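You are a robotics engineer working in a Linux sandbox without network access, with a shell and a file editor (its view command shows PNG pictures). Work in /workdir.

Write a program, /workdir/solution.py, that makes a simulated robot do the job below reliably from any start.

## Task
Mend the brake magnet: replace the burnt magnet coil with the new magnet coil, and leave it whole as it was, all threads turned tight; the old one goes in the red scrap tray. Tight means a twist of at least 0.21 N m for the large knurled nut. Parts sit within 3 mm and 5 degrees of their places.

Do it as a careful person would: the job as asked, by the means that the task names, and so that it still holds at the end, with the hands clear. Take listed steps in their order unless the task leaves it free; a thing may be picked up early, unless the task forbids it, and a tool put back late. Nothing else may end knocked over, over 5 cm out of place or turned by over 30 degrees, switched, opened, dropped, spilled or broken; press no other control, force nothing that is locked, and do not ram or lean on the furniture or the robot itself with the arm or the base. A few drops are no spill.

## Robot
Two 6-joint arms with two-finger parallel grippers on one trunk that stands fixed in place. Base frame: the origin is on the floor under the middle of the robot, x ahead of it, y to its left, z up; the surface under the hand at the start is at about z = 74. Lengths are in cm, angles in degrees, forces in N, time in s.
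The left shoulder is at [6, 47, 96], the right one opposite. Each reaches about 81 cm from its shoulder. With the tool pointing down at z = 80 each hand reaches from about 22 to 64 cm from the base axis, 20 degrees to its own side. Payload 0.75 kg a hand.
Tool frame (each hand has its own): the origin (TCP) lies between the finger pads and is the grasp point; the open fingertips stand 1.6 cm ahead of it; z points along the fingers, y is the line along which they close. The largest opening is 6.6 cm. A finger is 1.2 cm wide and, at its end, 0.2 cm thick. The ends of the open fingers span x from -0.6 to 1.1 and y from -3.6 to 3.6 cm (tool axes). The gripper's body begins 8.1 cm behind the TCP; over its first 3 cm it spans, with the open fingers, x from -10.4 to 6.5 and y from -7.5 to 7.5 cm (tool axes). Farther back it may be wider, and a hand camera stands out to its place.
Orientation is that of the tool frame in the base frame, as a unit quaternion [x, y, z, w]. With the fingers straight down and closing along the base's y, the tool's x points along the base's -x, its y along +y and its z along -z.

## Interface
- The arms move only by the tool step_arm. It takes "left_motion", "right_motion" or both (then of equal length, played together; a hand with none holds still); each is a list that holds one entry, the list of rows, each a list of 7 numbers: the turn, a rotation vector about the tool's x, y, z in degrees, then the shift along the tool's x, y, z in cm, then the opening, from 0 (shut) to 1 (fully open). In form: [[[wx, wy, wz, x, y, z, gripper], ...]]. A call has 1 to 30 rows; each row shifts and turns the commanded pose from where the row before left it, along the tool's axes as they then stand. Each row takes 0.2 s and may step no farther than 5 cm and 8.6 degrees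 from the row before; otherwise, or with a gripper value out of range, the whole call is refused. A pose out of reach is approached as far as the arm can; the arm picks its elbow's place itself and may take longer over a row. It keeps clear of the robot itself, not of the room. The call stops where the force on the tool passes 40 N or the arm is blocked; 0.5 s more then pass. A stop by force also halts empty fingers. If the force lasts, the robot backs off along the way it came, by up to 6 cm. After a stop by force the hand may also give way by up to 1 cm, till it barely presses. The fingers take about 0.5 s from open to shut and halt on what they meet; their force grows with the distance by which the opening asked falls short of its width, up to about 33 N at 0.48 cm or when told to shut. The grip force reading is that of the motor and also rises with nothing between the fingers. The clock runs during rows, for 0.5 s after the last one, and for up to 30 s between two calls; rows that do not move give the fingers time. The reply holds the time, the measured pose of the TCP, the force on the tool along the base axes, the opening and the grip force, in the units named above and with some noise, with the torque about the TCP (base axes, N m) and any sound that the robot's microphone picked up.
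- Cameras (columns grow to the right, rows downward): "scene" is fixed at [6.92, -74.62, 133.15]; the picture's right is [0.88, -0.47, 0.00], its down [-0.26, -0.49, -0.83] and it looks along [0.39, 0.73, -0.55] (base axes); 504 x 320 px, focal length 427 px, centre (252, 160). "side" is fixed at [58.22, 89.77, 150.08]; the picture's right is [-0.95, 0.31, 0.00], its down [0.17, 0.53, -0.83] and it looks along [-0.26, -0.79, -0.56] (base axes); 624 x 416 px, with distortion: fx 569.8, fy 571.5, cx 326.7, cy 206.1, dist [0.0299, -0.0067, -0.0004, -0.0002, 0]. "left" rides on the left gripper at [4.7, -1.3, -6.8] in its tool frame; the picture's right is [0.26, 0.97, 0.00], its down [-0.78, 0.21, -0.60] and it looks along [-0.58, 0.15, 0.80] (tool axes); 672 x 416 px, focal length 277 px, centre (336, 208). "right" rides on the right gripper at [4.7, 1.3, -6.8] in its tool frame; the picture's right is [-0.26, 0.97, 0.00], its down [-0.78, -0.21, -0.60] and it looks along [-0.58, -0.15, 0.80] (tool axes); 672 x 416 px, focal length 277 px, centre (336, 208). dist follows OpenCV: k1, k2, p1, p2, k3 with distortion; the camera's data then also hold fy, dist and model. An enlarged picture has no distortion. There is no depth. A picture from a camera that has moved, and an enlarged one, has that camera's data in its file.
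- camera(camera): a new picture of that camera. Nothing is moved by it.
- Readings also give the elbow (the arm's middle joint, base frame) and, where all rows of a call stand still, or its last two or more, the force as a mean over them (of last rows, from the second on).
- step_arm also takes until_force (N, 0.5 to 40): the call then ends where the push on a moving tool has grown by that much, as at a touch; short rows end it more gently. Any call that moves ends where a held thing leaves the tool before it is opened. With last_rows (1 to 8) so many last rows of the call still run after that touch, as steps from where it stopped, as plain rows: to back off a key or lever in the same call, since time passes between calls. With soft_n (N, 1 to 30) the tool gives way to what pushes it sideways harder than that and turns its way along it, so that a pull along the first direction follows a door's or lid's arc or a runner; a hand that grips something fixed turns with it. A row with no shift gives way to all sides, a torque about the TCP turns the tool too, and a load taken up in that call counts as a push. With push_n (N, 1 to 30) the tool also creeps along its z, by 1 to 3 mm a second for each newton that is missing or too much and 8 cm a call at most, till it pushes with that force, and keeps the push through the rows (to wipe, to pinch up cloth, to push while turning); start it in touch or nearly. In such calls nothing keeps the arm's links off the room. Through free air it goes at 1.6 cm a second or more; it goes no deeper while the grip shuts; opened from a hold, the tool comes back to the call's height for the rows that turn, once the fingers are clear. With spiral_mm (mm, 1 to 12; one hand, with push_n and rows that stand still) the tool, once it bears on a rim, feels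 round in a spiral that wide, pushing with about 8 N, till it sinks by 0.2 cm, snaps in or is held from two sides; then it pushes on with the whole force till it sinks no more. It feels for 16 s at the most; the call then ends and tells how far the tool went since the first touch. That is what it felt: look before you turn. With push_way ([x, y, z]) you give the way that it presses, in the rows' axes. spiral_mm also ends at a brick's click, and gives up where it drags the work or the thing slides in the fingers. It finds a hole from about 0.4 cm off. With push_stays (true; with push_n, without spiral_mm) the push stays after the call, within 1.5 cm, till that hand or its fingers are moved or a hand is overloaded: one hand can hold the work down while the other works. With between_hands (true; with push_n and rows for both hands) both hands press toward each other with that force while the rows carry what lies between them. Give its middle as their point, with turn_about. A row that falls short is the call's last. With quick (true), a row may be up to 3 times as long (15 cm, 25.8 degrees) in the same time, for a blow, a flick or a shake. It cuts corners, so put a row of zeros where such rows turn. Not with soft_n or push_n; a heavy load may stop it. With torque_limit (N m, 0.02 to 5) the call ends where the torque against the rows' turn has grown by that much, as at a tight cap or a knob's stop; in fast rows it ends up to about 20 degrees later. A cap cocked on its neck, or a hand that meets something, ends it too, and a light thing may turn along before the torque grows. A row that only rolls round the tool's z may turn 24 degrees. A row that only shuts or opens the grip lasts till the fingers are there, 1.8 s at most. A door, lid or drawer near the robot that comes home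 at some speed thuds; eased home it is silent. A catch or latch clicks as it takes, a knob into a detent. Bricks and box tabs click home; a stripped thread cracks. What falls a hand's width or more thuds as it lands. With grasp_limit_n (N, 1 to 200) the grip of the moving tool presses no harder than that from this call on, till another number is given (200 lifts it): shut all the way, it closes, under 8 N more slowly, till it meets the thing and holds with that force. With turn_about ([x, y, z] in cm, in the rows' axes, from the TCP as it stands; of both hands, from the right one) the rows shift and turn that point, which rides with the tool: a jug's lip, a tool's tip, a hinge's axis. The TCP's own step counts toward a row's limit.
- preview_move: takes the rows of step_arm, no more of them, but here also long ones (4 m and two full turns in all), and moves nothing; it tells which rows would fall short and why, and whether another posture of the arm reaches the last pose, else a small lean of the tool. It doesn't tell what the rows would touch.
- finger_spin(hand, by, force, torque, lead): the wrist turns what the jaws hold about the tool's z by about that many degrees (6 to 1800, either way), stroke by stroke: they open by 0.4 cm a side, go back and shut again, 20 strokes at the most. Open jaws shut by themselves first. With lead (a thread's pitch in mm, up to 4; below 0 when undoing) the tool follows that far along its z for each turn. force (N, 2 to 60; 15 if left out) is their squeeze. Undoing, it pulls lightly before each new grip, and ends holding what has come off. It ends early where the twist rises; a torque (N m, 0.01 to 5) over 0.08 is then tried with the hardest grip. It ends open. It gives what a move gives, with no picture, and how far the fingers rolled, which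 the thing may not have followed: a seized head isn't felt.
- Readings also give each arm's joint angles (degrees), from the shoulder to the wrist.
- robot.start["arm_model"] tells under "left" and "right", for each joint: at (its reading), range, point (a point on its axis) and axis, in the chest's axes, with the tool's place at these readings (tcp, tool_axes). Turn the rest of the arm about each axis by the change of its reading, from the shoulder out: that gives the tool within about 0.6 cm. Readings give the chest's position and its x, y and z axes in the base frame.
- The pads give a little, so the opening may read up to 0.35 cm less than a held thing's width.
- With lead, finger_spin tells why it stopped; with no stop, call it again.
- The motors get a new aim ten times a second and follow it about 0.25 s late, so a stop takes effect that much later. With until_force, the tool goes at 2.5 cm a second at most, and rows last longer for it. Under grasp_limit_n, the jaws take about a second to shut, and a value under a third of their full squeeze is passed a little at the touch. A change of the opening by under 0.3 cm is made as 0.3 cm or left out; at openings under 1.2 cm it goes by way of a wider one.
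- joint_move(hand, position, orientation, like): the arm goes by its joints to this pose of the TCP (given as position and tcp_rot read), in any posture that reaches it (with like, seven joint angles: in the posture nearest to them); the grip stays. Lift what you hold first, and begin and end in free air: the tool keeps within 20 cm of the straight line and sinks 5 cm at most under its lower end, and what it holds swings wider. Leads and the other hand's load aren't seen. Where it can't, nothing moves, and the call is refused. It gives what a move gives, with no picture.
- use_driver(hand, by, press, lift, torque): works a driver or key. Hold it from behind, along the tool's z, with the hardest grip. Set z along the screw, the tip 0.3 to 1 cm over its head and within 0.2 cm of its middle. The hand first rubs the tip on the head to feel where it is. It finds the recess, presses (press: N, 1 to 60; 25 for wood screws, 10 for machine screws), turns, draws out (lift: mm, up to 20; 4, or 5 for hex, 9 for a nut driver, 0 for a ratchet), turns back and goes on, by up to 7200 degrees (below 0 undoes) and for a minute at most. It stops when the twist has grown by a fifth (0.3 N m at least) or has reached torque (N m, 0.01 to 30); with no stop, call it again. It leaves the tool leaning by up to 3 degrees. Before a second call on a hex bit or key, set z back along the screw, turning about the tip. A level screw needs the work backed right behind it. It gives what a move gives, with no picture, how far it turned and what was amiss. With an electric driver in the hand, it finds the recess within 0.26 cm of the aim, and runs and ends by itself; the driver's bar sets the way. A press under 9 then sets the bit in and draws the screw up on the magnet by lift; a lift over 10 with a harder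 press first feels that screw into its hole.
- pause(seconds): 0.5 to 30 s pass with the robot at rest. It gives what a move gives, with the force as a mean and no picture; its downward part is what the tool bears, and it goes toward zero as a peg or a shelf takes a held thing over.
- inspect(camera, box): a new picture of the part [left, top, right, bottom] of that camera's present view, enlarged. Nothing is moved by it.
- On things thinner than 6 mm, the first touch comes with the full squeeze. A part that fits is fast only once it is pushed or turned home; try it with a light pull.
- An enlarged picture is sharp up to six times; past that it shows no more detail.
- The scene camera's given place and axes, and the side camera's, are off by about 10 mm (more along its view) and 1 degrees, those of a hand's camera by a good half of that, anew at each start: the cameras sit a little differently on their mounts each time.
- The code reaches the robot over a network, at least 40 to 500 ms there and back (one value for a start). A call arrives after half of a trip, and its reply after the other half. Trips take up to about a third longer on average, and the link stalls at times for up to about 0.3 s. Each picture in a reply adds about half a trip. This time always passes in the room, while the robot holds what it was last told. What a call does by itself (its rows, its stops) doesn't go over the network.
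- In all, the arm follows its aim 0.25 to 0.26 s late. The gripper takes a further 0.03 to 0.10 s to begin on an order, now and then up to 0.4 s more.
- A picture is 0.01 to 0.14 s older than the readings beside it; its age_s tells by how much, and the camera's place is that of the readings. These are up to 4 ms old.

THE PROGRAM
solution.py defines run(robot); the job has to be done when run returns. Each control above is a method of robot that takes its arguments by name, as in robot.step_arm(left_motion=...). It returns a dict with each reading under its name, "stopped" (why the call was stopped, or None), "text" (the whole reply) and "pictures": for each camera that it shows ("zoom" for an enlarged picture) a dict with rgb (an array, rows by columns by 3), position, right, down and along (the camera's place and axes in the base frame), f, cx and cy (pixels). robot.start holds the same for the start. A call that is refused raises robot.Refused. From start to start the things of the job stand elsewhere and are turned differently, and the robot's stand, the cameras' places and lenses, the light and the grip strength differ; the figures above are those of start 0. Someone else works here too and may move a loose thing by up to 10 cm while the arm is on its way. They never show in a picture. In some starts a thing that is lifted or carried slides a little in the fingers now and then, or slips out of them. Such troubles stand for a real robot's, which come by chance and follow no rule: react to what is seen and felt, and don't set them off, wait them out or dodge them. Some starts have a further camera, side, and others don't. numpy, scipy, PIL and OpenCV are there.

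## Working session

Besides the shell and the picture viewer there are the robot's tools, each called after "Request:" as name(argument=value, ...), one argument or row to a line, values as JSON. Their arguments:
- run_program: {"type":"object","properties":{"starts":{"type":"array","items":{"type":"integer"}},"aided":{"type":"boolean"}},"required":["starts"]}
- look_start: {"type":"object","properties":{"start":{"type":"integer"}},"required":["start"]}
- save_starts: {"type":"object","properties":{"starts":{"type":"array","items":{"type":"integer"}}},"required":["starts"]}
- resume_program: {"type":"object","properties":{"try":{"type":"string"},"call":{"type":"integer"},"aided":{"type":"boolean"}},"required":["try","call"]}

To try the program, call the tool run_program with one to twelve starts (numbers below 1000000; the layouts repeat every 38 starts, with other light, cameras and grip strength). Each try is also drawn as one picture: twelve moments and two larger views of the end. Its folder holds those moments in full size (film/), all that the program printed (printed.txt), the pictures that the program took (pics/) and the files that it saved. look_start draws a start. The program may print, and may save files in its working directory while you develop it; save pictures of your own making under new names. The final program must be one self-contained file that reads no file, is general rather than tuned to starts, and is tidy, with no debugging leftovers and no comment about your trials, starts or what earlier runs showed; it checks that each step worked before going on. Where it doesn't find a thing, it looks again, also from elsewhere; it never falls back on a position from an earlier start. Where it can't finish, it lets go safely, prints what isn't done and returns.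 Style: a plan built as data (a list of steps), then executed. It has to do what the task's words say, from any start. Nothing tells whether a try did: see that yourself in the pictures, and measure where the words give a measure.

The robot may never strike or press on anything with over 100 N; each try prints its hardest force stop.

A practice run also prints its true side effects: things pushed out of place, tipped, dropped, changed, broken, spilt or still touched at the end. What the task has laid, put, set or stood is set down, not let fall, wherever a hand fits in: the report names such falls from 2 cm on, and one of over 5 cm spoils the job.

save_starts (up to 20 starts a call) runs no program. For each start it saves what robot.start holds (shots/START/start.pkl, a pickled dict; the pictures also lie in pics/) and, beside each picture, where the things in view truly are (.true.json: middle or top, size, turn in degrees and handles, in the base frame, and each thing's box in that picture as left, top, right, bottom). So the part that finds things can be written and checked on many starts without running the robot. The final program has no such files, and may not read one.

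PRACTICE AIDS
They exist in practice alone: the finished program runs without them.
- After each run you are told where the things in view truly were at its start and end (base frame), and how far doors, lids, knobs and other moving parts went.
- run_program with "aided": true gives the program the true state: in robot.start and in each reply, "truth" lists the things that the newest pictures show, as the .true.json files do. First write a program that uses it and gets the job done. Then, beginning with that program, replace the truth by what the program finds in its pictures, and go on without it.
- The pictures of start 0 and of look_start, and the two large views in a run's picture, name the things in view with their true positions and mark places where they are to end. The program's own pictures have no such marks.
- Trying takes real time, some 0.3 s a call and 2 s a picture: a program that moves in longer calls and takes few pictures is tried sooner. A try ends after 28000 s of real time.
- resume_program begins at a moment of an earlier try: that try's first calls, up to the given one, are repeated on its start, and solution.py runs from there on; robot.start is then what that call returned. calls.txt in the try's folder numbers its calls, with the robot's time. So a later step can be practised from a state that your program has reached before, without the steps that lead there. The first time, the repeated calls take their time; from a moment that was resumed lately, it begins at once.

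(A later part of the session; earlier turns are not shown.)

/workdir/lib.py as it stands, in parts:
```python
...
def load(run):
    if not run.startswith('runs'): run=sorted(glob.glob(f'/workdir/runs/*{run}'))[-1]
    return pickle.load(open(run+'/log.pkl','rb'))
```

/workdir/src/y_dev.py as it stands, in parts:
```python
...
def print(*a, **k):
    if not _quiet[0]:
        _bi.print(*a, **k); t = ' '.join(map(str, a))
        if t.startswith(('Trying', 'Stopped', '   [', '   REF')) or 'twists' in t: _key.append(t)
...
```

```bash
cd /workdir && cat > cl.py <<'E'
# cl.py run hand lo hi : raw per-call readings (no replay)
import pickle,glob,sys,numpy as np
run,h,lo,hi=sys.argv[1],sys.argv[2],int(sys.argv[3]),int(sys.argv[4])
log=pickle.load(open(sorted(glob.glob(f'/workdir/runs/*{run}'))[-1]+'/log.pkl','rb'))
for i in range(lo,min(hi+1,len(log))):
    n,k,r=log[i]
    if h+'_motion' not in k: continue
    m=np.array(k[h+'_motion'][0]);q=r[h+'_joint angles']
    print(i,f't{r["time"]:.0f} n{len(m)} roll {m[:,2].sum():.0f} dz {m[:,5].sum():.2f} g{m[-1,6]:.2f}','q',*[f'{x:.1f}' for x in q[:2]+q[3:]],'p',*r[h+'_position'],'F',*[round(x) for x in r[h+'_force']],'Tz',r[h+'_ft_torque'][2],'w',r[h+'_gripper_width'],(r['stopped'] or '')[15:75])
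E
python3 cl.py 027_start35 right 199 240; echo; python3 cl.py 027_start37 right 240 272
```

```text
199 t382 n2 roll -0 dz 0.36 g0.00 q 46.4 57.2 35.5 -1.2 85.0 -157.9 p 47.13 -4.38 85.94 F -1 0 1 Tz 0.01 w 3.11 
200 t383 n2 roll -0 dz 0.06 g0.00 q 46.4 58.0 34.3 -1.1 86.0 -158.3 p 47.04 -4.43 85.63 F -12 -13 -2 Tz 0.0 w 3.11 
201 t384 n2 roll 0 dz -1.40 g0.00 q 46.5 57.9 35.0 -1.0 85.4 -158.3 p 46.92 -4.34 85.39 F -1 -2 -3 Tz 0.01 w 3.03 
202 t385 n2 roll 0 dz -0.44 g0.00 q 46.5 57.8 34.2 -1.0 85.9 -158.0 p 47.04 -4.24 85.94 F -2 -2 -5 Tz -0.01 w 3.03 
203 t386 n2 roll -0 dz 0.41 g0.00 q 46.5 57.5 35.9 -1.0 84.7 -158.0 p 46.94 -4.34 85.38 F 14 13 -4 Tz -0.06 w 3.03 
204 t387 n2 roll -0 dz 1.31 g0.00 q 46.5 57.9 34.3 -1.1 85.9 -158.2 p 47.02 -4.34 85.74 F -12 -13 -1 Tz 0.01 w 3.03 
205 t388 n3 roll 0 dz 0.94 g0.00 q 46.5 58.0 34.9 -1.2 85.1 -158.0 p 47.07 -4.3 85.38 F -12 -12 4 Tz 0.08 w 3.0 
206 t392 n14 roll 310 dz 0.00 g0.00 q 46.4 57.9 35.6 -1.2 84.3 151.6 p 47.14 -4.33 85.14 F -7 -6 0 Tz 0.03 w 3.0 
207 t393 n3 roll -1 dz -2.81 g0.00 q 46.5 58.1 35.1 -1.2 84.8 151.6 p 47.13 -4.33 85.14 F 9 9 -12 Tz -0.02 w 3.0 
208 t394 n2 roll 0 dz -0.60 g0.00 q 46.5 57.9 35.6 -1.2 84.5 151.6 p 47.11 -4.35 85.14 F 25 28 -8 Tz 0.02 w 3.0 
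209 t395 n2 roll -0 dz -0.60 g0.00 q 46.5 57.9 35.6 -1.2 84.4 151.6 p 47.12 -4.34 85.16 F -8 -9 -10 Tz 0.02 w 3.0 
210 t396 n2 roll 0 dz -0.59 g0.00 q 46.4 57.6 36.0 -1.2 84.1 151.6 p 47.11 -4.36 85.15 F 18 20 -4 Tz -0.03 w 3.0 
211 t397 n3 roll -0 dz 4.22 g0.00 q 46.4 58.5 35.0 -1.0 84.2 151.6 p 47.2 -4.23 84.77 F -12 -13 18 Tz 0.05 w 3.0 
212 t400 n17 roll -309 dz -0.80 g0.66 q 46.6 59.4 35.8 -0.8 87.8 -12.4 p 45.86 -5.3 83.52 F -2 -3 -2 Tz 0.01 w 4.4 13 (right hand): the force on the tool passed its limit at 5
213 t402 n3 roll 0 dz -3.91 g0.66 q 46.5 57.6 34.5 -1.8 85.3 -11.9 p 47.33 -4.3 85.97 F 4 2 -6 Tz -0.03 w 4.4 
214 t403 n3 roll -1 dz 2.64 g0.66 q 46.5 57.5 34.8 -1.7 84.4 -12.3 p 47.48 -4.17 85.91 F -1 -3 1 Tz -0.03 w 4.4 
215 t404 n2 roll 0 dz 0.31 g0.66 q 46.5 57.5 35.9 -1.8 84.1 -12.1 p 47.27 -4.37 85.43 F -5 -8 0 Tz 0.04 w 4.4 
216 t406 n16 roll 310 dz 0.00 g0.00 q 48.0 58.1 34.8 -1.3 84.8 85.2 p 46.1 -3.23 85.28 F 2 3 1 Tz 0.0 w 0.0 8 (right hand): the held thing left the tool; the commanded 
217 t407 n1 roll 5 dz 0.00 g0.00 q 48.0 58.2 34.8 -1.4 84.8 89.8 p 46.11 -3.25 85.27 F -9 -9 -2 Tz 0.05 w 0.0 
218 t408 n4 roll 0 dz 0.00 g0.00 q 48.0 58.2 34.7 -1.5 84.9 89.8 p 46.12 -3.25 85.3 F -7 -9 -2 Tz -0.01 w 0.0 
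219 t409 n1 roll 5 dz 0.00 g0.00 q 48.0 58.1 34.9 -1.4 84.8 94.8 p 46.08 -3.24 85.25 F 5 7 3 Tz 0.0 w 0.0 
220 t411 n4 roll 0 dz 0.00 g0.00 q 48.0 58.1 35.0 -1.4 84.7 94.8 p 46.08 -3.23 85.24 F 8 9 2 Tz -0.01 w 0.0 
221 t411 n1 roll 5 dz 0.00 g0.00 q 48.0 58.1 35.0 -1.4 84.7 99.7 p 46.06 -3.21 85.24 F 4 6 1 Tz -0.01 w 0.0 
222 t413 n4 roll 0 dz 0.00 g0.00 q 48.0 58.1 35.0 -1.4 84.7 99.7 p 46.06 -3.22 85.23 F 5 6 0 Tz 0.0 w 0.0 
223 t414 n1 roll 5 dz 0.00 g0.00 q 48.0 58.1 35.0 -1.4 84.7 104.7 p 46.05 -3.21 85.23 F 1 0 0 Tz 0.03 w 0.0 
224 t415 n4 roll 0 dz 0.00 g0.00 q 48.0 58.1 35.0 -1.4 84.7 104.8 p 46.05 -3.21 85.23 F 2 2 0 Tz -0.01 w 0.0 
225 t416 n1 roll 5 dz 0.00 g0.00 q 48.0 58.1 34.8 -1.4 85.0 109.7 p 46.05 -3.28 85.28 F -9 -9 -2 Tz 0.03 w 0.0 
226 t417 n4 roll 0 dz 0.00 g0.00 q 48.0 58.1 34.7 -1.4 85.0 109.8 p 46.08 -3.25 85.33 F -9 -10 -1 Tz 0.03 w 0.0 
227 t418 n1 roll 5 dz 0.00 g0.00 q 48.0 58.1 34.6 -1.5 85.0 115.0 p 46.13 -3.23 85.37 F -6 -7 0 Tz 0.02 w 0.0 
228 t420 n4 roll 0 dz 0.00 g0.00 q 48.0 58.1 34.6 -1.5 85.0 115.0 p 46.14 -3.23 85.37 F -2 -3 0 Tz -0.02 w 0.0 
229 t420 n1 roll 5 dz 0.00 g0.00 q 48.0 58.2 34.1 -1.5 85.4 119.7 p 46.16 -3.2 85.62 F -4 -5 1 Tz 0.0 w 0.0 
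230 t422 n4 roll 0 dz 0.00 g0.00 q 48.0 58.2 34.1 -1.6 85.3 119.9 p 46.19 -3.21 85.6 F -1 1 0 Tz 0.02 w 0.0 
231 t422 n1 roll 5 dz 0.00 g0.00 q 48.0 58.1 34.3 -1.4 85.2 124.4 p 46.17 -3.2 85.58 F 5 5 1 Tz 0.01 w 0.0 
232 t424 n4 roll 0 dz 0.00 g0.00 q 48.0 58.1 34.3 -1.4 85.2 124.4 p 46.17 -3.2 85.56 F 4 4 2 Tz 0.0 w 0.0 
233 t424 n1 roll 5 dz 0.00 g0.00 q 48.0 58.2 34.2 -1.4 85.2 129.6 p 46.15 -3.2 85.55 F -9 -10 -1 Tz 0.03 w 0.0 
234 t426 n4 roll 0 dz 0.00 g0.00 q 48.0 58.2 34.1 -1.4 85.3 129.6 p 46.16 -3.19 85.57 F -10 -11 -1 Tz 0.04 w 0.0 
235 t427 n1 roll 5 dz 0.00 g0.00 q 48.0 58.2 34.8 -1.5 84.7 134.8 p 46.17 -3.25 85.28 F 0 1 1 Tz 0.0 w 0.0 
236 t428 n4 roll 0 dz 0.00 g0.00 q 48.0 58.2 34.8 -1.5 84.7 134.8 p 46.17 -3.25 85.28 F -1 -1 0 Tz 0.0 w 0.0 
237 t429 n1 roll 5 dz 0.00 g0.00 q 48.0 58.2 34.5 -1.4 85.0 139.8 p 46.16 -3.21 85.41 F -10 -11 0 Tz 0.01 w 0.0 
238 t430 n4 roll 0 dz 0.00 g0.00 q 48.0 58.2 34.4 -1.4 85.0 139.8 p 46.16 -3.2 85.42 F -8 -9 -1 Tz -0.01 w 0.0 
239 t431 n1 roll 5 dz 0.00 g0.00 q 48.0 58.2 34.6 -1.6 84.8 144.9 p 46.22 -3.22 85.36 F 7 6 2 Tz -0.03 w 0.0 
240 t432 n4 roll 0 dz 0.00 g0.00 q 48.0 58.2 34.6 -1.6 84.8 144.9 p 46.23 -3.22 85.35 F -5 -6 0 Tz 0.01 w 0.0 

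240 t509 n16 roll 310 dz 0.00 g0.00 q 47.0 58.3 35.3 0.5 85.0 153.4 p 46.18 -3.69 84.83 F -2 -2 0 Tz 0.05 w 2.97 
241 t513 n17 roll -311 dz -0.80 g0.66 q 47.0 58.3 34.5 0.3 86.2 -156.4 p 46.16 -3.81 85.31 F -2 -2 0 Tz -0.01 w 4.38 
242 t514 n2 roll 1 dz 0.87 g0.66 q 47.0 58.4 35.8 0.6 84.7 -156.5 p 46.07 -3.7 84.47 F 6 7 2 Tz 0.0 w 4.38 
243 t519 n16 roll 310 dz 0.00 g0.00 q 46.8 58.7 35.5 0.7 84.9 153.0 p 46.16 -3.86 84.3 F 10 11 6 Tz 0.07 w 3.1 
244 t523 n17 roll -310 dz -0.80 g0.66 q 46.8 58.6 34.4 0.7 86.3 -156.3 p 46.13 -3.88 85.05 F 2 2 1 Tz 0.0 w 4.29 
245 t524 n2 roll 0 dz -0.72 g0.66 q 47.1 58.6 35.1 0.3 85.3 -156.4 p 46.1 -3.76 84.65 F 14 14 -2 Tz -0.02 w 4.29 
246 t526 n13 roll 250 dz 0.00 g0.00 q 46.4 58.3 35.8 0.1 84.9 -101.2 p 46.6 -4.23 84.61 F -2 -2 0 Tz -0.31 w 2.99 7 (right hand): the torque grew by the amount asked; the com
247 t527 n1 roll 5 dz 0.00 g0.00 q 46.5 58.3 35.7 0.1 84.9 -100.5 p 46.6 -4.21 84.61 F 5 5 2 Tz 0.32 w 2.97 
248 t528 n4 roll 0 dz 0.00 g0.00 q 46.5 58.3 35.8 0.1 84.9 -100.2 p 46.6 -4.21 84.61 F 5 3 0 Tz 0.28 w 2.97 
249 t529 n1 roll 5 dz 0.00 g0.00 q 46.5 58.2 35.9 0.1 84.9 -95.7 p 46.53 -4.21 84.61 F -7 -9 0 Tz 0.34 w 2.99 
250 t531 n4 roll 0 dz 0.00 g0.00 q 46.5 58.3 35.8 0.1 84.9 -95.4 p 46.53 -4.21 84.61 F -6 -7 -1 Tz 0.31 w 2.97 
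251 t532 n1 roll 5 dz 0.00 g0.00 q 46.6 58.3 35.7 -0.1 85.0 -90.7 p 46.55 -4.23 84.6 F 4 3 1 Tz 0.3 w 2.97 
252 t533 n4 roll 0 dz 0.00 g0.00 q 46.5 58.3 35.8 -0.2 85.0 -88.6 p 46.55 -4.3 84.6 F 5 4 3 Tz 0.01 w 2.93 
253 t534 n1 roll 5 dz 0.00 g0.00 q 46.4 58.6 35.1 -0.1 85.7 -84.9 p 46.59 -4.43 84.6 F -2 -5 2 Tz 0.23 w 2.86 
254 t536 n4 roll 0 dz 0.00 g0.00 q 46.4 58.6 35.3 -0.2 85.6 -84.5 p 46.61 -4.43 84.6 F 10 7 6 Tz 0.15 w 2.86 
255 t537 n1 roll 5 dz 0.00 g0.00 q 46.3 58.5 35.4 -0.2 85.8 -79.6 p 46.62 -4.57 84.55 F 3 2 5 Tz 0.13 w 2.75 
256 t538 n4 roll 0 dz 0.00 g0.00 q 46.3 58.5 35.5 -0.2 85.8 -79.2 p 46.6 -4.58 84.55 F -4 -6 2 Tz 0.17 w 2.75 
257 t539 n1 roll 5 dz 0.00 g0.00 q 46.2 58.4 35.7 -0.2 85.7 -75.5 p 46.64 -4.7 84.54 F 6 2 8 Tz 0.31 w 2.71 
258 t541 n4 roll 0 dz 0.00 g0.00 q 46.2 58.3 35.8 -0.2 85.7 -75.3 p 46.63 -4.71 84.54 F 6 3 6 Tz 0.31 w 2.71 
259 t542 n1 roll 5 dz 0.00 g0.00 q 46.1 58.2 36.0 -0.2 85.9 -70.9 p 46.62 -4.87 84.53 F -8 -12 2 Tz 0.4 w 2.64 
260 t543 n4 roll 0 dz 0.00 g0.00 q 46.1 58.3 35.9 -0.2 85.9 -70.8 p 46.62 -4.87 84.53 F -15 -18 0 Tz 0.32 w 2.64 
261 t545 n1 roll 5 dz 0.00 g0.00 q 45.2 58.4 35.8 -0.5 87.7 -64.8 p 46.93 -5.99 84.5 F -2 -3 4 Tz 0.08 w 0.0 1 (right hand): the held thing left the tool; the commanded 
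262 t546 n4 roll 0 dz 0.00 g0.00 q 45.2 58.4 35.7 -0.5 87.8 -64.8 p 46.93 -5.99 84.5 F 5 4 3 Tz 0.0 w 0.0 1 (right hand): the held thing left the tool; the commanded 
263 t547 n1 roll 5 dz 0.00 g0.00 q 45.2 58.4 35.8 -0.5 87.8 -60.1 p 46.94 -6.01 84.5 F 2 2 0 Tz 0.03 w 0.0 
264 t548 n4 roll 0 dz 0.00 g0.00 q 45.2 58.4 35.8 -0.5 87.8 -60.0 p 46.94 -6.01 84.5 F 3 3 1 Tz 0.0 w 0.0 
265 t549 n1 roll 5 dz 0.00 g0.00 q 45.2 58.4 35.8 -0.5 87.8 -55.3 p 46.94 -6.02 84.5 F 1 1 1 Tz 0.06 w 0.0 
266 t551 n4 roll 0 dz 0.00 g0.00 q 45.2 58.4 35.8 -0.5 87.8 -55.1 p 46.94 -6.03 84.5 F 3 2 1 Tz -0.01 w 0.0 
267 t552 n1 roll 5 dz 0.00 g0.00 q 45.2 58.4 35.8 -0.5 87.8 -50.6 p 46.92 -6.07 84.49 F 1 2 2 Tz 0.08 w 0.0 
268 t553 n4 roll 0 dz 0.00 g0.00 q 45.2 58.4 35.8 -0.5 87.8 -50.1 p 46.92 -6.07 84.49 F 3 3 2 Tz 0.01 w 0.0 
269 t554 n1 roll 5 dz 0.00 g0.00 q 45.2 58.4 35.8 -0.5 88.0 -45.6 p 46.89 -6.11 84.49 F 1 1 3 Tz 0.04 w 0.0 
270 t556 n4 roll 0 dz 0.00 g0.00 q 45.2 58.4 35.9 -0.4 88.0 -45.4 p 46.88 -6.12 84.49 F 1 1 2 Tz 0.06 w 0.0 
271 t557 n2 roll 0 dz 0.00 g0.26 q 45.1 58.4 35.7 -0.5 87.9 -45.0 p 47.01 -6.11 84.58 F 8 9 3 Tz 0.02 w 1.69 
272 t559 n7 roll 0 dz -8.00 g0.26 q 45.1 51.8 35.4 -0.6 90.7 -44.9 p 47.03 -6.07 91.4 F 14 15 1 Tz 0.01 w 1.69 
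```

```bash
cd /workdir && ls && wc -l src/*.py && cat src/a_base.py src/b_parts.py
```

```text
__pycache__
build.sh
cl.py
d1.pkl
d11.pkl
d2.pkl
d27.pkl
d34.pkl
d4.pkl
d9.pkl
e0.py
e1.py
e2.py
e3.py
e4.py
e5.py
ed.py
exlib.py
exp
fit0.py
jl.py
jt.py
kin.py
lib.py
m2.py
mont.py
mounts.pkl
ov.py
pics
pr.sh
rec_017_start3.pkl
rec_018_start0.pkl
rp.py
runs
shots
smoke.py
solution.py
src
src_023
src_024
start0
t1.py
t10.py
t11.py
t12.py
t13.py
t14.py
t2.py
t22.py
t23.py
t24.py
t25.py
t26.py
t27.py
t28.py
t29.py
t3.py
t30.py
t31.py
t32.py
t33.py
t34.py
t35.py
t4.py
t40.py
t41.py
t42.py
t43.py
t44.py
t5.py
t6.py
t7.py
t8.py
t9.py
tab.py
v
   93 src/a_base.py
  179 src/b_parts.py
  158 src/c_vision.py
  300 src/d_arm.py
  198 src/e_view.py
  193 src/f_scene.py
  106 src/g_plan.py
  262 src/h_work.py
   85 src/y_dev.py
 1574 total
"""Mend the brake magnet: nut off, yoke plate off, coils swapped, plate and nut back on.

The arm's readings are a few degrees off, so every grasp and every fit is steered by the hand
camera: edge models of the parts are fitted to its pictures, which also calibrates the arm.
Lengths are in cm and angles in radians unless a name or a call says degrees.
"""
from contextlib import suppress
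from dataclasses import dataclass, replace
from itertools import accumulate, compress, product

import cv2
import numpy as np
from numpy.linalg import inv, norm
from scipy import ndimage
from scipy.optimize import lsq_linear
from scipy.spatial.transform import Rotation

DEG = np.pi / 180
BENCH_Z = 74.0
FULL_OPENING = 6.6
TIP = 1.6  # the fingertips stand this far ahead of the TCP


class Trouble(Exception):
    """A step could not be done, or its check failed; it is worth another try."""


class Missing(Exception):
    """A thing could not be found from anywhere."""


# ---------------------------------------------------------------- geometry

def pose(position=(0, 0, 0), turn=(0, 0, 0)):
    """A 4 x 4 pose from a position and a rotation vector or matrix."""
    m = np.eye(4)
    turn = np.array(turn, float)
    m[:3, :3] = turn if turn.ndim == 2 else cv2.Rodrigues(turn)[0]
    m[:3, 3] = position
    return m


def upright(x, y, z, yaw=0.0):
    return pose((x, y, z), (0, 0, yaw))


def spun(m, angle):
    return m @ pose(turn=(0, 0, angle))


def lifted(m, height):
    return pose((0, 0, height)) @ m


def axes_pose(position, columns):
    u, _, v = np.linalg.svd(np.array(columns, float).T)
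    return pose(position, u @ v)


def moved(m, points):
    return np.asarray(points, float) @ m[:3, :3].T + m[:3, 3]


def turn_of(m):
    return Rotation.from_matrix(m[:3, :3]).as_rotvec()


def yaw_of(m):
    return np.arctan2(m[1, 0], m[0, 0])


def tilt_of(m):
    return np.arccos(np.clip(m[2, 2], -1, 1))


def wrap(angle):
    return (angle + np.pi) % (2 * np.pi) - np.pi


def heading(angle):
    return np.array([np.cos(angle), np.sin(angle)])


def tool_pose(position, yaw, lean=0.0):
    """Fingers down, closing across the heading yaw, and leaning out along it."""
    return upright(*position, yaw) @ pose(turn=(0, np.pi - lean, 0))


def half_leaning(tool):
    """The tool turned about halfway toward pointing straight down."""
    return pose(tool[:3, 3], pose(turn=np.cross(tool[:3, 2], (0, 0, -0.55)))[:3, :3] @ tool[:3, :3])


# ---------------------------------------------------------------- shapes of the parts

class Box:
    def __init__(self, x, y, z):
        self.low, self.high = np.array([x, y, z], float).T

    def outline(self, eye):
        for k in range(3):
            for i in (self.low, self.high):
                for j in (self.low, self.high):
                    a = np.roll([self.low[k], i[(k + 1) % 3], j[(k + 2) % 3]], k)
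                    yield line(a, a + np.eye(3)[k] * (self.high - self.low))

    def span(self, start, way):
        """Where rays enter and leave the body."""
        a, b = (self.low + 0.02 - start) / way, (self.high - 0.02 - start) / way
        return np.minimum(a, b).max(1), np.maximum(a, b).min(1)


class Cylinder:
    def __init__(self, radius, z, x=0.0):
        self.radius, self.z, self.centre = radius, z, np.array([x, 0.0])

    def outline(self, eye):
        for z in self.z:
            yield circle(self.centre, self.radius, z)
        away = eye[:2] - self.centre
        if norm(away) > self.radius:
            for side in (-1, 1):
                angle = np.arctan2(away[1], away[0]) + side * np.arccos(self.radius / norm(away))
                foot = self.centre + self.radius * heading(angle)
                yield line([*foot, self.z[0]], [*foot, self.z[1]])

    def span(self, start, way):
        off = start[:, :2] - self.centre
        a, b = (way[:, :2] ** 2).sum(1), (off * way[:, :2]).sum(1)
        root = np.sqrt(b * b - a * ((off ** 2).sum(1) - (self.radius - 0.02) ** 2))
        ends = (np.add(self.z, (0.02, -0.02))[:, None] - start[:, 2]) / way[:, 2]
        return np.maximum((-b - root) / a, ends.min(0)), np.minimum((root - b) / a, ends.max(0))


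class Marks:
    """Edges that hide nothing, such as the rim of a bore."""

    def __init__(self, *curves):
        self.curves = curves

    def outline(self, eye):
        return self.curves

    def span(self, start, way):
        return np.ones(len(start)), np.zeros(len(start))


def line(a, b, spacing=0.2):
    """Points along an edge, each with the edge's direction."""
    a, way = np.array(a, float), np.subtract(b, a)
    count = max(1, round(norm(way) / spacing))
    points = a + np.outer(np.arange(count) + 0.5, way / count)
    return np.c_[points, np.tile(way / norm(way), (count, 1))]


def circle(centre, radius, z):
    count = int(20 + 16 * radius)
    c, s = heading(np.arange(count) * 2 * np.pi / count)
    return np.c_[centre[0] + radius * c, centre[1] + radius * s, z + 0 * c, -s, c, 0 * c]


def rim(radius, z, x=0.0):
    return Marks(circle((x, 0), radius, z))


def finger_edges(opening):
    """The outlines of both fingertips in the tool frame."""
    edges = (((-0.17, 0.01, 1.45), (-1.19, 0.30, -1.4)), ((0.90, 0.29, 1.38), (1.34, 1.25, -0.8)),
             ((0.0, 0.0, TIP), (0.73, 0.0, TIP)))
    return [Marks(*(line(*(np.add(ends, (0, opening / 2, 0)) * (1, side, 1)), spacing=0.1)
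                    for ends in edges for side in (-1, 1)))]


def both_sides(points, opening=0.0):
    return np.array([np.add(points, (0, opening / 2, 0)) * (1, side, 1) for side in (-1, 1)])


# Points round one side of the hand, in the tool frame; those of a finger count y from its pad.
FINGER_IN_VIEW = [(-0.2, -0.08, 1.7), (0.95, -0.08, 1.7), (0.95, 0.3, 1.7), (1.6, 1.6, -1.4),
                  (2.4, 3.2, -3.0), (2.4, 0.4, -3.0), (-2.3, 0.5, -4.4), (0.0, 9.0, -3.0)]
FINGER = [(-0.15, 0.2, TIP), (0.9, 0.2, TIP), (-0.7, 0.9, 0.1), (1.2, 0.9, 0.1), (-1.2, 1.6, -1.4), (1.5, 1.6, -1.4),
          (-2.3, 3.2, -3.5), (2.4, 3.2, -3.0), (-2.3, 0.5, -3.5), (2.4, 0.5, -3.0)]
PALM = [(5.5, 1.5, -6.3), (6.5, 1.5, -8.1), (3, 7.5, -8.1), (-3.5, 7.5, -8.1), (0, 2, -7), (-7, 2.5, -10),
        (-10.4, 2.5, -8.3), (-12, 2.5, -11), (4, 4, -14), (-4, 4, -14), (4, 4, -21), (-4, 4, -21)]


# ---------------------------------------------------------------- the things of the job

@dataclass(frozen=True)
class Pinch:
    """A way to grip a part: a point of it, the point of the tool that is brought there, and the width."""
    point: tuple
    pad: tuple
    width: float
    by_ends: bool = False

    @property
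    def opening(self):
        return min(self.width + 1.7, FULL_OPENING)

    def hold(self, yaw, lean):
        """The part's pose in the tool frame."""
        across = pose(self.point, (np.pi / 2 * self.by_ends, 0, 0))
        return pose(self.pad) @ inv(across @ tool_pose((0, 0, 0), yaw, lean))


@dataclass(frozen=True, eq=False)
class Part:
    """Its origin lies at its underside, on the stud's axis; x points to the dowel pin."""
    name: str
    shapes: list
    middle: tuple
    size: float  # the radius of the patch that it makes from above
    rings: tuple  # (radius, height, colour) of circles on its surface
    round: bool = False
    two_sided: bool = False  # the same either way up
    rests: tuple = (0,)  # tilts in degrees at which it can lie on a level top
    seat: float = 0.0  # its height on the frame
    weight: float = 0.0  # N
    pinches: tuple = ()  # the first is the one for work at the frame
    play: tuple = (0,)  # degrees by which the hand may be turned from the frame's x when it sits there
    most_lean: float = 24 * DEG  # of the hand that draws it along the stud

    def points(self, at):
        """Points along its edges."""
        return moved(at, np.vstack([edge for shape in self.shapes for edge in shape.outline(np.zeros(3))])[:, :3])

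    def resting(self, tilt):
        """Its pose on a level top, with its middle over the top's origin; the tilt is in degrees."""
        tilted = pose(turn=(0, tilt * DEG, 0))
        return pose((-moved(tilted, self.middle)[0], 0, -self.points(tilted)[:, 2].min())) @ tilted


# Colours are the mean and the spread of log(R/G), log(B/G) and log(G), counted from those of the bench.
BARE = ((0, 0, 0), (0.11, 0.08, 0.6))
IRON = ((0.09, -0.13, -0.1), (0.08, 0.06, 0.5))
STEEL = ((0.25, -0.26, 0.05), (0.12, 0.12, 0.45))
BRASS = ((0.46, -1.1, 0.1), (0.2, 0.35, 0.7))
RED = ((1.03, -0.27, -0.3), (0.3, 0.25, 0.7))
WHITE = ((0.23, -0.28, 0.7), (0.18, 0.18, 0.35))
COPPER = ((0.85, -0.75, -0.4), (0.3, 0.3, 0.7))
SCORCHED = ((0.36, -0.34, -0.6), (0.16, 0.16, 0.5))
CHARRED = ((0.31, -0.23, -1.1), (0.1, 0.1, 0.5))

ANY_TURN = tuple(range(0, 360, 15))
STUD_TOP, PITCH, TRAY_FLOOR = 9.5, 0.15, 0.4

FRAME = Part("magnet frame",
             [Box((-5.5, 5.5), (-6.47, 6.47), (0, 2.2)), Box((3.45, 4.85), (-2.25, 2.25), (2.2, 7.35)),
              Cylinder(0.9, (2.2, 7.05)), Cylinder(0.5, (7.38, 9.42))],
             middle=(0, 0, 2.2), size=5.6, rings=((3.2, 2.2, IRON),))
TRAY = Part("scrap tray", [Box((-6.2, 6.2), (-7.2, 7.2), (0, 0.06)), Box((-6.5, 6.5), (-7.5, 7.5), (2.94, 3))],
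            middle=(0, 0, 1.5), size=6.8, rings=((4.2, 3, RED),))
NUT = Part("knurled nut", [Cylinder(0.94, (0, 0.87)), Cylinder(1.57, (0.87, 2.01)), rim(0.5, 0), rim(0.5, 2.01)],
           middle=(0, 0, 1.3), size=1.6, rings=((1.25, 2.01, BRASS), (1.57, 1.44, BRASS), (1.25, 0.87, BRASS)),
           round=True, rests=(0, 54, 90, 180), seat=8.41, weight=0.8, play=ANY_TURN, most_lean=5 * DEG,
           pinches=(Pinch((0, 0, 2.1), (0, 0, 0), 3.05), Pinch((0, 0, 1.44), (0.3, 0, 0.8), 3.05),
                    Pinch((0, 0, 1.44), (0.5, 0, 1.25), 3.05), Pinch((0, 0, 1.0), (0.3, 0, 1.0), 1.95, by_ends=True)))
PLATE = Part("yoke plate", [Box((-2.19, 5.29), (-2, 2), (0, 1.03)), rim(0.54, 1.03), rim(0.32, 1.03, x=4.1)],
             middle=(1.55, 0, 0.515), size=2.8, rings=((1.5, 1.03, STEEL),), seat=7.38, weight=2.4,
             pinches=(Pinch((0.8, 0, 0.28), (0.6, 0, TIP), 3.95), Pinch((2.6, 0, 0.45), (0.4, 0, TIP), 3.95)))
NEW_COIL = Part("new coil", [Cylinder(2.59, (0, 0.3)), Cylinder(2.42, (0.3, 4.72)), Cylinder(2.59, (4.72, 5.02)),
                             rim(1.01, 0), rim(1.01, 5.02)],
                middle=(0, 0, 2.51), size=2.9,
                rings=((2, 5.02, WHITE), (2, 0, WHITE), (2.42, 1.2, COPPER), (2.42, 3.8, COPPER)),
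                round=True, two_sided=True, rests=(0, 90), seat=2.2, weight=5.0, play=(-25, 0, 25, 155, 180, 205),
                most_lean=35 * DEG,
                pinches=(Pinch((0, 0, 4.3), (0, 0, 0), 5.0), Pinch((0, 0, 2.51), (0.3, 0, 2.0), 4.95, by_ends=True)))
BURNT_COIL = replace(NEW_COIL, name="burnt coil",
                     rings=((2, 5.02, SCORCHED), (2, 0, SCORCHED), (2.42, 1.2, CHARRED), (2.42, 3.8, CHARRED)))
```

```bash
cd /workdir && cat src/d_arm.py
```

```text
# ---------------------------------------------------------------- one arm with its camera

JOINTS = [0, 1, 3, 4, 5, 6]  # the third reading is not a joint of this arm
OFFSET_SPREAD = np.array([0.8, 0.7, 1.0, 2.5, 2.5, 2.5]) * DEG  # of true joint angles about the readings
LEAST_ELBOW = 35 * DEG  # a straighter arm follows badly, and reads its friction as a great force
WRIST = (0, 0, -20)  # in the tool frame
STRAIGHT = Rotation.from_euler("y", np.pi / 2)  # the tool in the forearm's frame, with the wrist at rest
EASY_REACH = 57.5  # from the shoulder to the wrist
EASY_BURDEN, MOST_BURDEN = 1150, 1180  # N cm that the shoulder lifts with ease, and at all
MOST_TWIST = 155 * DEG
BARRED = 100  # the effort that stands for a pose that can't be taken
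STILL = (0,) * 6
TRAVEL_Z = BENCH_Z + 17  # with the TCP this high, whatever it holds passes over the magnet


class Lead:
    """A Kalman filter that learns how far the command must lead the soft joints.

    Its state is the drift of the command (turn, shift), each joint's sag and each joint's friction.
    """
    DRIFT = np.r_[[0.5 * DEG] * 3, [0.3] * 3]
    GIVE = 0.0022 * DEG  # of a joint, for each N cm of load

    def __init__(self):
        self.state = np.r_[[0] * 6, 0, -0.7, -0.1, 0, 0, 0, 0.15, 0.85, 0.33, 0.12, 0.18, 0.1] * DEG
        spread = np.r_[0.1, 0.4, 0.3, 0.2, 0.2, 0.2, 0.1, 0.2, 0.1, 0.1, 0.1, 0.1] * DEG
        self.covariance = np.diag(np.r_[self.DRIFT, spread] ** 2)

    def predict(self, chain, way, weight):
        """The lead at a posture that the joints reach going the given ways."""
        tool, axes, pivots = chain
        self.spread = inv(np.c_[axes, np.cross(axes, (40, 0, 90) - pivots)].T)
        self.terms, self.way = np.c_[self.spread, np.eye(6), np.diag(way)], way
        return self.terms @ self.state + self.GIVE * weight * np.cross(axes, tool[:3, 3] - pivots)[:, 2]

    def correct(self, miss):
        """Learns from how far the joints fell short with the lead last predicted."""
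        self.covariance += np.diag(np.r_[0.1 * self.DRIFT, [0.04 * DEG] * 6, [0] * 6] ** 2)
        noise = self.spread @ np.diag(0.3 * self.DRIFT) ** 2 @ self.spread.T
        noise += np.diag(np.where(self.way == 0, 10 * DEG, 0.14 * DEG) ** 2)
        gain = self.covariance @ self.terms.T @ inv(self.terms @ self.covariance @ self.terms.T + noise)
        self.state += gain @ np.clip(miss, -2.5 * DEG, 2.5 * DEG)
        self.covariance -= gain @ self.terms @ self.covariance

    def restart(self):
        self.state[:6] = 0
        self.covariance[:6, :6] += np.diag(self.DRIFT ** 2)


class Arm:
    def __init__(self, robot, name, both):
        self.robot, self.name, self.both = robot, name, both
        start, model = robot.start, robot.start["arm_model"][name]
        chest = axes_pose(start["chest position"], start["chest axes"])
        self.zero = np.array(model["at"])[JOINTS] * DEG
        self.pivots = moved(chest, np.array(model["point"])[JOINTS])
        axes = np.array(model["axis"])[JOINTS] @ chest[:3, :3].T
        self.axes = axes / norm(axes, axis=1, keepdims=True)
        self.screws = np.array([np.r_[np.c_[np.cross(np.eye(3), axis), np.cross(pivot, axis)], np.zeros((1, 4))]
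                                for axis, pivot in zip(self.axes, self.pivots)])
        self.zero_tool = chest @ axes_pose(model["tcp"], model["tool_axes"])
        self.shoulder = self.pivots[1]
        self.upper, self.fore = norm(np.diff(self.pivots[[1, 2, 4]], axis=0), axis=1)
        self.side = np.sign(self.shoulder[1])
        self.offsets, self.offsets_covariance = np.zeros(6), np.diag(OFFSET_SPREAD ** 2)
        self.lead = Lead()
        self.grip = 1.0
        self.held = self.pinch = self.hold = None  # a part, how it is gripped, and its pose in the tool frame
        self.bench_colour = None
        self.read(start)
        self.command = self.forward(self.joints)
        self.first_picture = Picture(start["pictures"][name])
        self.mount = self.find_mount(self.first_picture)  # the camera in the tool frame

    # ------------------------------------------------------------ kinematics

    def links(self, joints):
        """How far each link has moved from where the arm's model has it."""
        angles = (joints - self.zero)[:, None, None]
        turns = np.eye(4) + np.sin(angles) * self.screws + (1 - np.cos(angles)) * (self.screws @ self.screws)
        return list(accumulate(turns, np.matmul))

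    def forward(self, joints):
        return self.links(joints)[-1] @ self.zero_tool

    def chain(self, joints):
        """The tool's pose, and the joints' axes and pivots."""
        links = np.array(self.links(joints))
        axes, pivots = (np.einsum("nij,nj->ni", links[:, :3, :3], own) for own in (self.axes, self.pivots))
        return links[-1] @ self.zero_tool, axes, pivots + links[:, :3, 3]

    def shortfall(self, goal, joints, lever, point=(0, 0, 0)):
        """The way left to a goal and its Jacobian, a turn counting as a shift at the end of a lever."""
        m, axes, pivots = self.chain(joints)
        return (np.r_[lever * turn_of(goal @ inv(m)), moved(goal, point) - moved(m, point)],
                np.c_[lever * axes, np.cross(axes, moved(m, point) - pivots)].T)

    def inverse(self, goal, joints):
        """The readings at which the tool is truly at the goal; where a joint gives out, it leans to get there."""
        least = np.full(6, -np.inf)
        least[1:3] = (joints[1], LEAST_ELBOW - 10 * DEG) if self.stalled else (-np.inf, LEAST_ELBOW)
        for _ in range(60):
            error, jacobian = self.shortfall(goal, joints + self.offsets, 4, self.point)
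            step = lsq_linear(np.r_[jacobian, 0.2 * np.eye(6)], np.r_[error, STILL], (least - joints, np.inf), "bvls").x
            joints = joints + step * min(1, 0.3 / (abs(step).max() + 1e-12))
            if abs(step).max() < 1e-5:
                break
        return joints

    def posture(self, tools):
        """The wrist's distance from the shoulder at some tool poses, and the angles that lead to the hand.

        These are the forearm's bearing and slope, and the wrist's roll, bend and twist.
        """
        reach = tools[..., :3, 3] + tools[..., :3, :3] @ WRIST - self.shoulder
        (x, y, z), stretch = reach.T, norm(reach, axis=-1)
        slope = np.arccos(np.minimum((self.fore ** 2 + stretch ** 2 - self.upper ** 2) / (2 * self.fore * stretch), 1))
        forearm = np.stack([np.arctan2(y, x), slope - np.arcsin(z / stretch)], -1)
        wrist = Rotation.from_euler("ZY", forearm).inv() * Rotation.from_matrix(tools[..., :3, :3]) * STRAIGHT.inv()
        return stretch, np.concatenate([forearm, wrist.as_euler("XYX")], -1)

    def burden(self, tools, weight):
        """The moment that the shoulder bears at some tool poses, from the arm and a weight in the hand."""
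        hand, wrist = (norm(tools[..., :2, :] @ (*point, 1) - self.shoulder[:2], axis=-1)
                       for point in ((0, 0, 0), WRIST))
        elbow = wrist - self.fore * np.cos(self.posture(tools)[1][..., 1])
        return 8.7 * (elbow + wrist) + (3.1 + weight) * hand

    def strain(self, tools, rise, weight):
        """How ill some tool poses suit the arm, which has to lift a weight from them too."""
        stretch, angles = self.posture(tools)
        roll, bend, twist = abs(angles.T[2:])
        stretch = np.maximum(stretch, self.posture(lifted(tools, rise))[0])
        lean = np.arccos(np.clip(-tools[:, 2, 2], -1, 1))
        barred = (roll > 75 * DEG) | (bend < 25 * DEG) | (bend > 120 * DEG) | (twist > MOST_TWIST)
        return (1.5 * np.maximum(stretch - EASY_REACH, 0) ** 2 + (lean / (12 * DEG)) ** 1.5 + twist / (60 * DEG)
                + (np.maximum(self.burden(tools, weight) - EASY_BURDEN, 0) / 12) ** 2 + BARRED * barred)

    def bearing(self, place):
        x, y = place[:2] - self.shoulder[:2]
        return np.arctan2(y, x)

    @property
    def twist(self):
        """How far the hand is rolled from facing away from the shoulder."""
        return self.posture(self.tool)[1][-1]

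    def read(self, reply):
        """Takes the joint readings, which are rounded, and betters them by the tool's pose."""
        measured = pose(reply[self.name + "_position"], Rotation.from_quat(reply[self.name + "_tcp_rot"]).as_matrix())
        joints = np.array(reply[self.name + "_joint angles"])[JOINTS] * DEG
        error, jacobian = self.shortfall(measured, joints, 10)
        self.joints = joints + np.linalg.solve(jacobian.T @ jacobian + 10 * np.eye(6), jacobian.T @ error)
        self.opening = reply[self.name + "_gripper_width"]
        self.pull = -reply[self.name + "_force"][2]
        self.torque = -measured[:3, 2] @ reply[self.name + "_ft_torque"]  # against tightening

    @property
    def tool(self):
        """Where the tool truly is, as far as the pictures have told."""
        return self.forward(self.joints + self.offsets)

    @property
    def point(self):
        """The point of the tool that is steered: the underside of what it holds, else between the pads."""
        return self.hold[:3, 3] if self.held else (0, 0, 1)

    @property
    def loaded(self):
        """Whether what it took is still between the fingers."""
        return bool(self.held) and self.opening > self.pinch.width / 2

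    @property
    def stalled(self):
        """Whether it holds a load so far out that the shoulder can't rise."""
        return bool(self.held) and self.burden(self.tool, self.held.weight) > MOST_BURDEN

    def grips(self, pinch):
        return self.grip == 0 and abs(self.opening - pinch.width) < 0.6

    # ------------------------------------------------------------ motion

    def play(self, rows, **options):
        """Runs rows at the present grip; tells why they were stopped, if they were."""
        rows = [[*map(float, row), self.grip] for row in rows]
        for first in range(0, len(rows), 30):
            reply = self.robot.step_arm(**{self.name + "_motion": [rows[first:first + 30]]}, **options)
            self.read(reply)
            if reply["stopped"]:
                for arm in self.both:
                    arm.restart(reply)
                return reply["stopped"]
        if "out of reach" in reply["text"]:
            self.restart(reply)
        return None

    def restart(self, reply):
        """A stop makes the measured pose the commanded one."""
        self.read(reply)
        self.command = self.forward(self.joints)
        self.lead.restart()

    def go(self, *goals, pace=2.5, learn=True):
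        """Moves straight through true poses; learn tells that nothing is touched on the way."""
        rows, wanted = [], self.joints
        for goal in goals:
            before, wanted = wanted, self.inverse(goal, wanted)
            way = np.sign(wanted - before) * (abs(wanted - before) > 0.03 * DEG)
            ordered = wanted + self.lead.predict(self.chain(wanted), way, self.held.weight if self.held else 0)
            step, self.command = inv(self.command) @ self.forward(ordered), self.forward(ordered)
            turn, shift = turn_of(step), step[:3, 3]
            straightening = min(before[2], 60 * DEG) - wanted[2]
            count = int(max(norm(shift) / pace, norm(turn) / (8 * DEG), straightening / (4 * DEG))) + 1
            rows += [np.r_[turn / DEG, moved(pose(turn=-turn * k / count), shift)] / count for k in range(count)]
        stopped = self.play(rows + [STILL])
        if stopped:
            raise Trouble(stopped.split(";")[0])
        if learn:
            self.lead.correct(wanted - self.joints)

    def settle(self, goal, within, slack=0.1, tries=6):
        """Corrects until the tool is near its goal, with some more slack in height; returns the miss."""
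        best = self.forward(self.inverse(goal, self.joints) + self.offsets)
        for _ in range(tries):
            miss = moved(self.tool, self.point) - moved(best, self.point)
            askew = norm(turn_of(best @ inv(self.tool))) > 0.5 * DEG + within / 10
            if norm(miss[:2]) < within and abs(miss[2]) < within + slack and not askew:
                break
            self.go(goal)
        return moved(self.tool, self.point) - moved(goal, self.point)

    def draw_in(self):
        """Frees a stalled shoulder: the elbow raises the load and the wrist swings it inward."""
        self.go(lifted(self.tool, max(0, TRAVEL_Z - 1 - self.tool[2, 3])), pace=1.5, learn=False)
        inward = (EASY_BURDEN - self.burden(self.tool, self.held.weight)) / 7 * heading(self.bearing(self.tool[:, 3]))
        self.go(pose((*inward, 1)) @ self.tool, pace=1.5, learn=False)

    def beside(self, tool):
        """The tool moved aside, on the nearer hand, to see past what it holds."""
        return min((lifted(tool @ pose((0, aside, 0)), 2) for aside in (-6, 6)),
                   key=lambda m: norm(m[:3, 3] - self.shoulder))

    def travel(self, goal):
        """Up, across and down, turning the hand the way round that its wrist allows."""
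        if self.stalled:
            self.draw_in()
        start = self.tool
        up, over = (lifted(m, max(0, TRAVEL_Z - m[2, 3])) for m in (start, goal))
        angles = self.posture(np.array([up, over]))[1].mean(0)
        turn = Rotation.from_euler("ZY", angles[:2]) * Rotation.from_euler("XYX", angles[2:]) * STRAIGHT
        middle = pose((up[:3, 3] + over[:3, 3]) / 2, turn.as_matrix())
        way = [middle, over, goal] if goal[2, 3] < TRAVEL_Z else [middle, goal]
        self.grip = 0.0 if self.held else 1.0
        self.go(*([up] + way if start[2, 3] < TRAVEL_Z else way), pace=3.5)

    def set_opening(self, width):
        self.grip = min(1.0, width / FULL_OPENING)
        self.play([STILL] * 2)

    def roll(self, angle, opening, rise=0.0, **options):
        """Sets the opening, backs off by rise and turns the tool about its own axis; a positive angle tightens."""
        rows = [STILL] * 2 * (self.grip != opening / FULL_OPENING) + [(0, 0, 0, 0, 0, -rise)] * (rise > 0)
        self.grip, self.command = opening / FULL_OPENING, self.command @ pose((0, 0, -rise), (0, 0, angle))
        count = int(abs(angle) / (23 * DEG)) + 1
        return self.play(rows + [(0, 0, angle / count / DEG, 0, 0, 0)] * count, **options)

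    # ------------------------------------------------------------ sight

    def find_mount(self, picture):
        """Finds how the camera sits on the hand from the outlines of the fingers."""
        fingers = [(finger_edges(self.opening), np.eye(4))]
        spread = np.diag(np.r_[[0.45] * 3, [0.5 * DEG] * 3] ** 2)
        given = inv(self.tool) @ picture.camera
        fits = [Fit(picture, lambda x, ahead=ahead: inv(given @ pose(x[:3] + (0, 0, ahead), x[3:])),
                    spread, fingers).solve() for ahead in np.linspace(-2.4, 2.4, 9)]
        best = max(fits, key=lambda fit: fit.match)
        return inv(best.place(best.x))

    def doubt_offsets(self):
        self.offsets_covariance = self.offsets_covariance + np.diag(OFFSET_SPREAD ** 2) / 2

    def look(self, around=None):
        """A picture from the hand; enlarged on the given points of the base frame, if any."""
        if around is None:
            data = self.robot.camera(camera=self.name)["pictures"][self.name]
        else:
            size = self.first_picture.size
            pixels = self.first_picture.project(moved(inv(self.tool @ self.mount), around))
            low, high = np.clip([pixels.min(0) - 15, pixels.max(0) + 15], 0, size)
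            half = np.clip(((high - low) / size).max(), 0.4, 1) * size / 2
            middle = np.clip((low + high) / 2, half, size - half)
            box = np.r_[middle - half, middle + half].round().astype(int).tolist()
            data = self.robot.inspect(camera=self.name, box=box)["pictures"]["zoom"]
        picture = Picture(data)
        for finger in both_sides(FINGER_IN_VIEW, self.opening):
            picture.cover(moved(inv(self.mount), finger))
        return View(self, picture)
```

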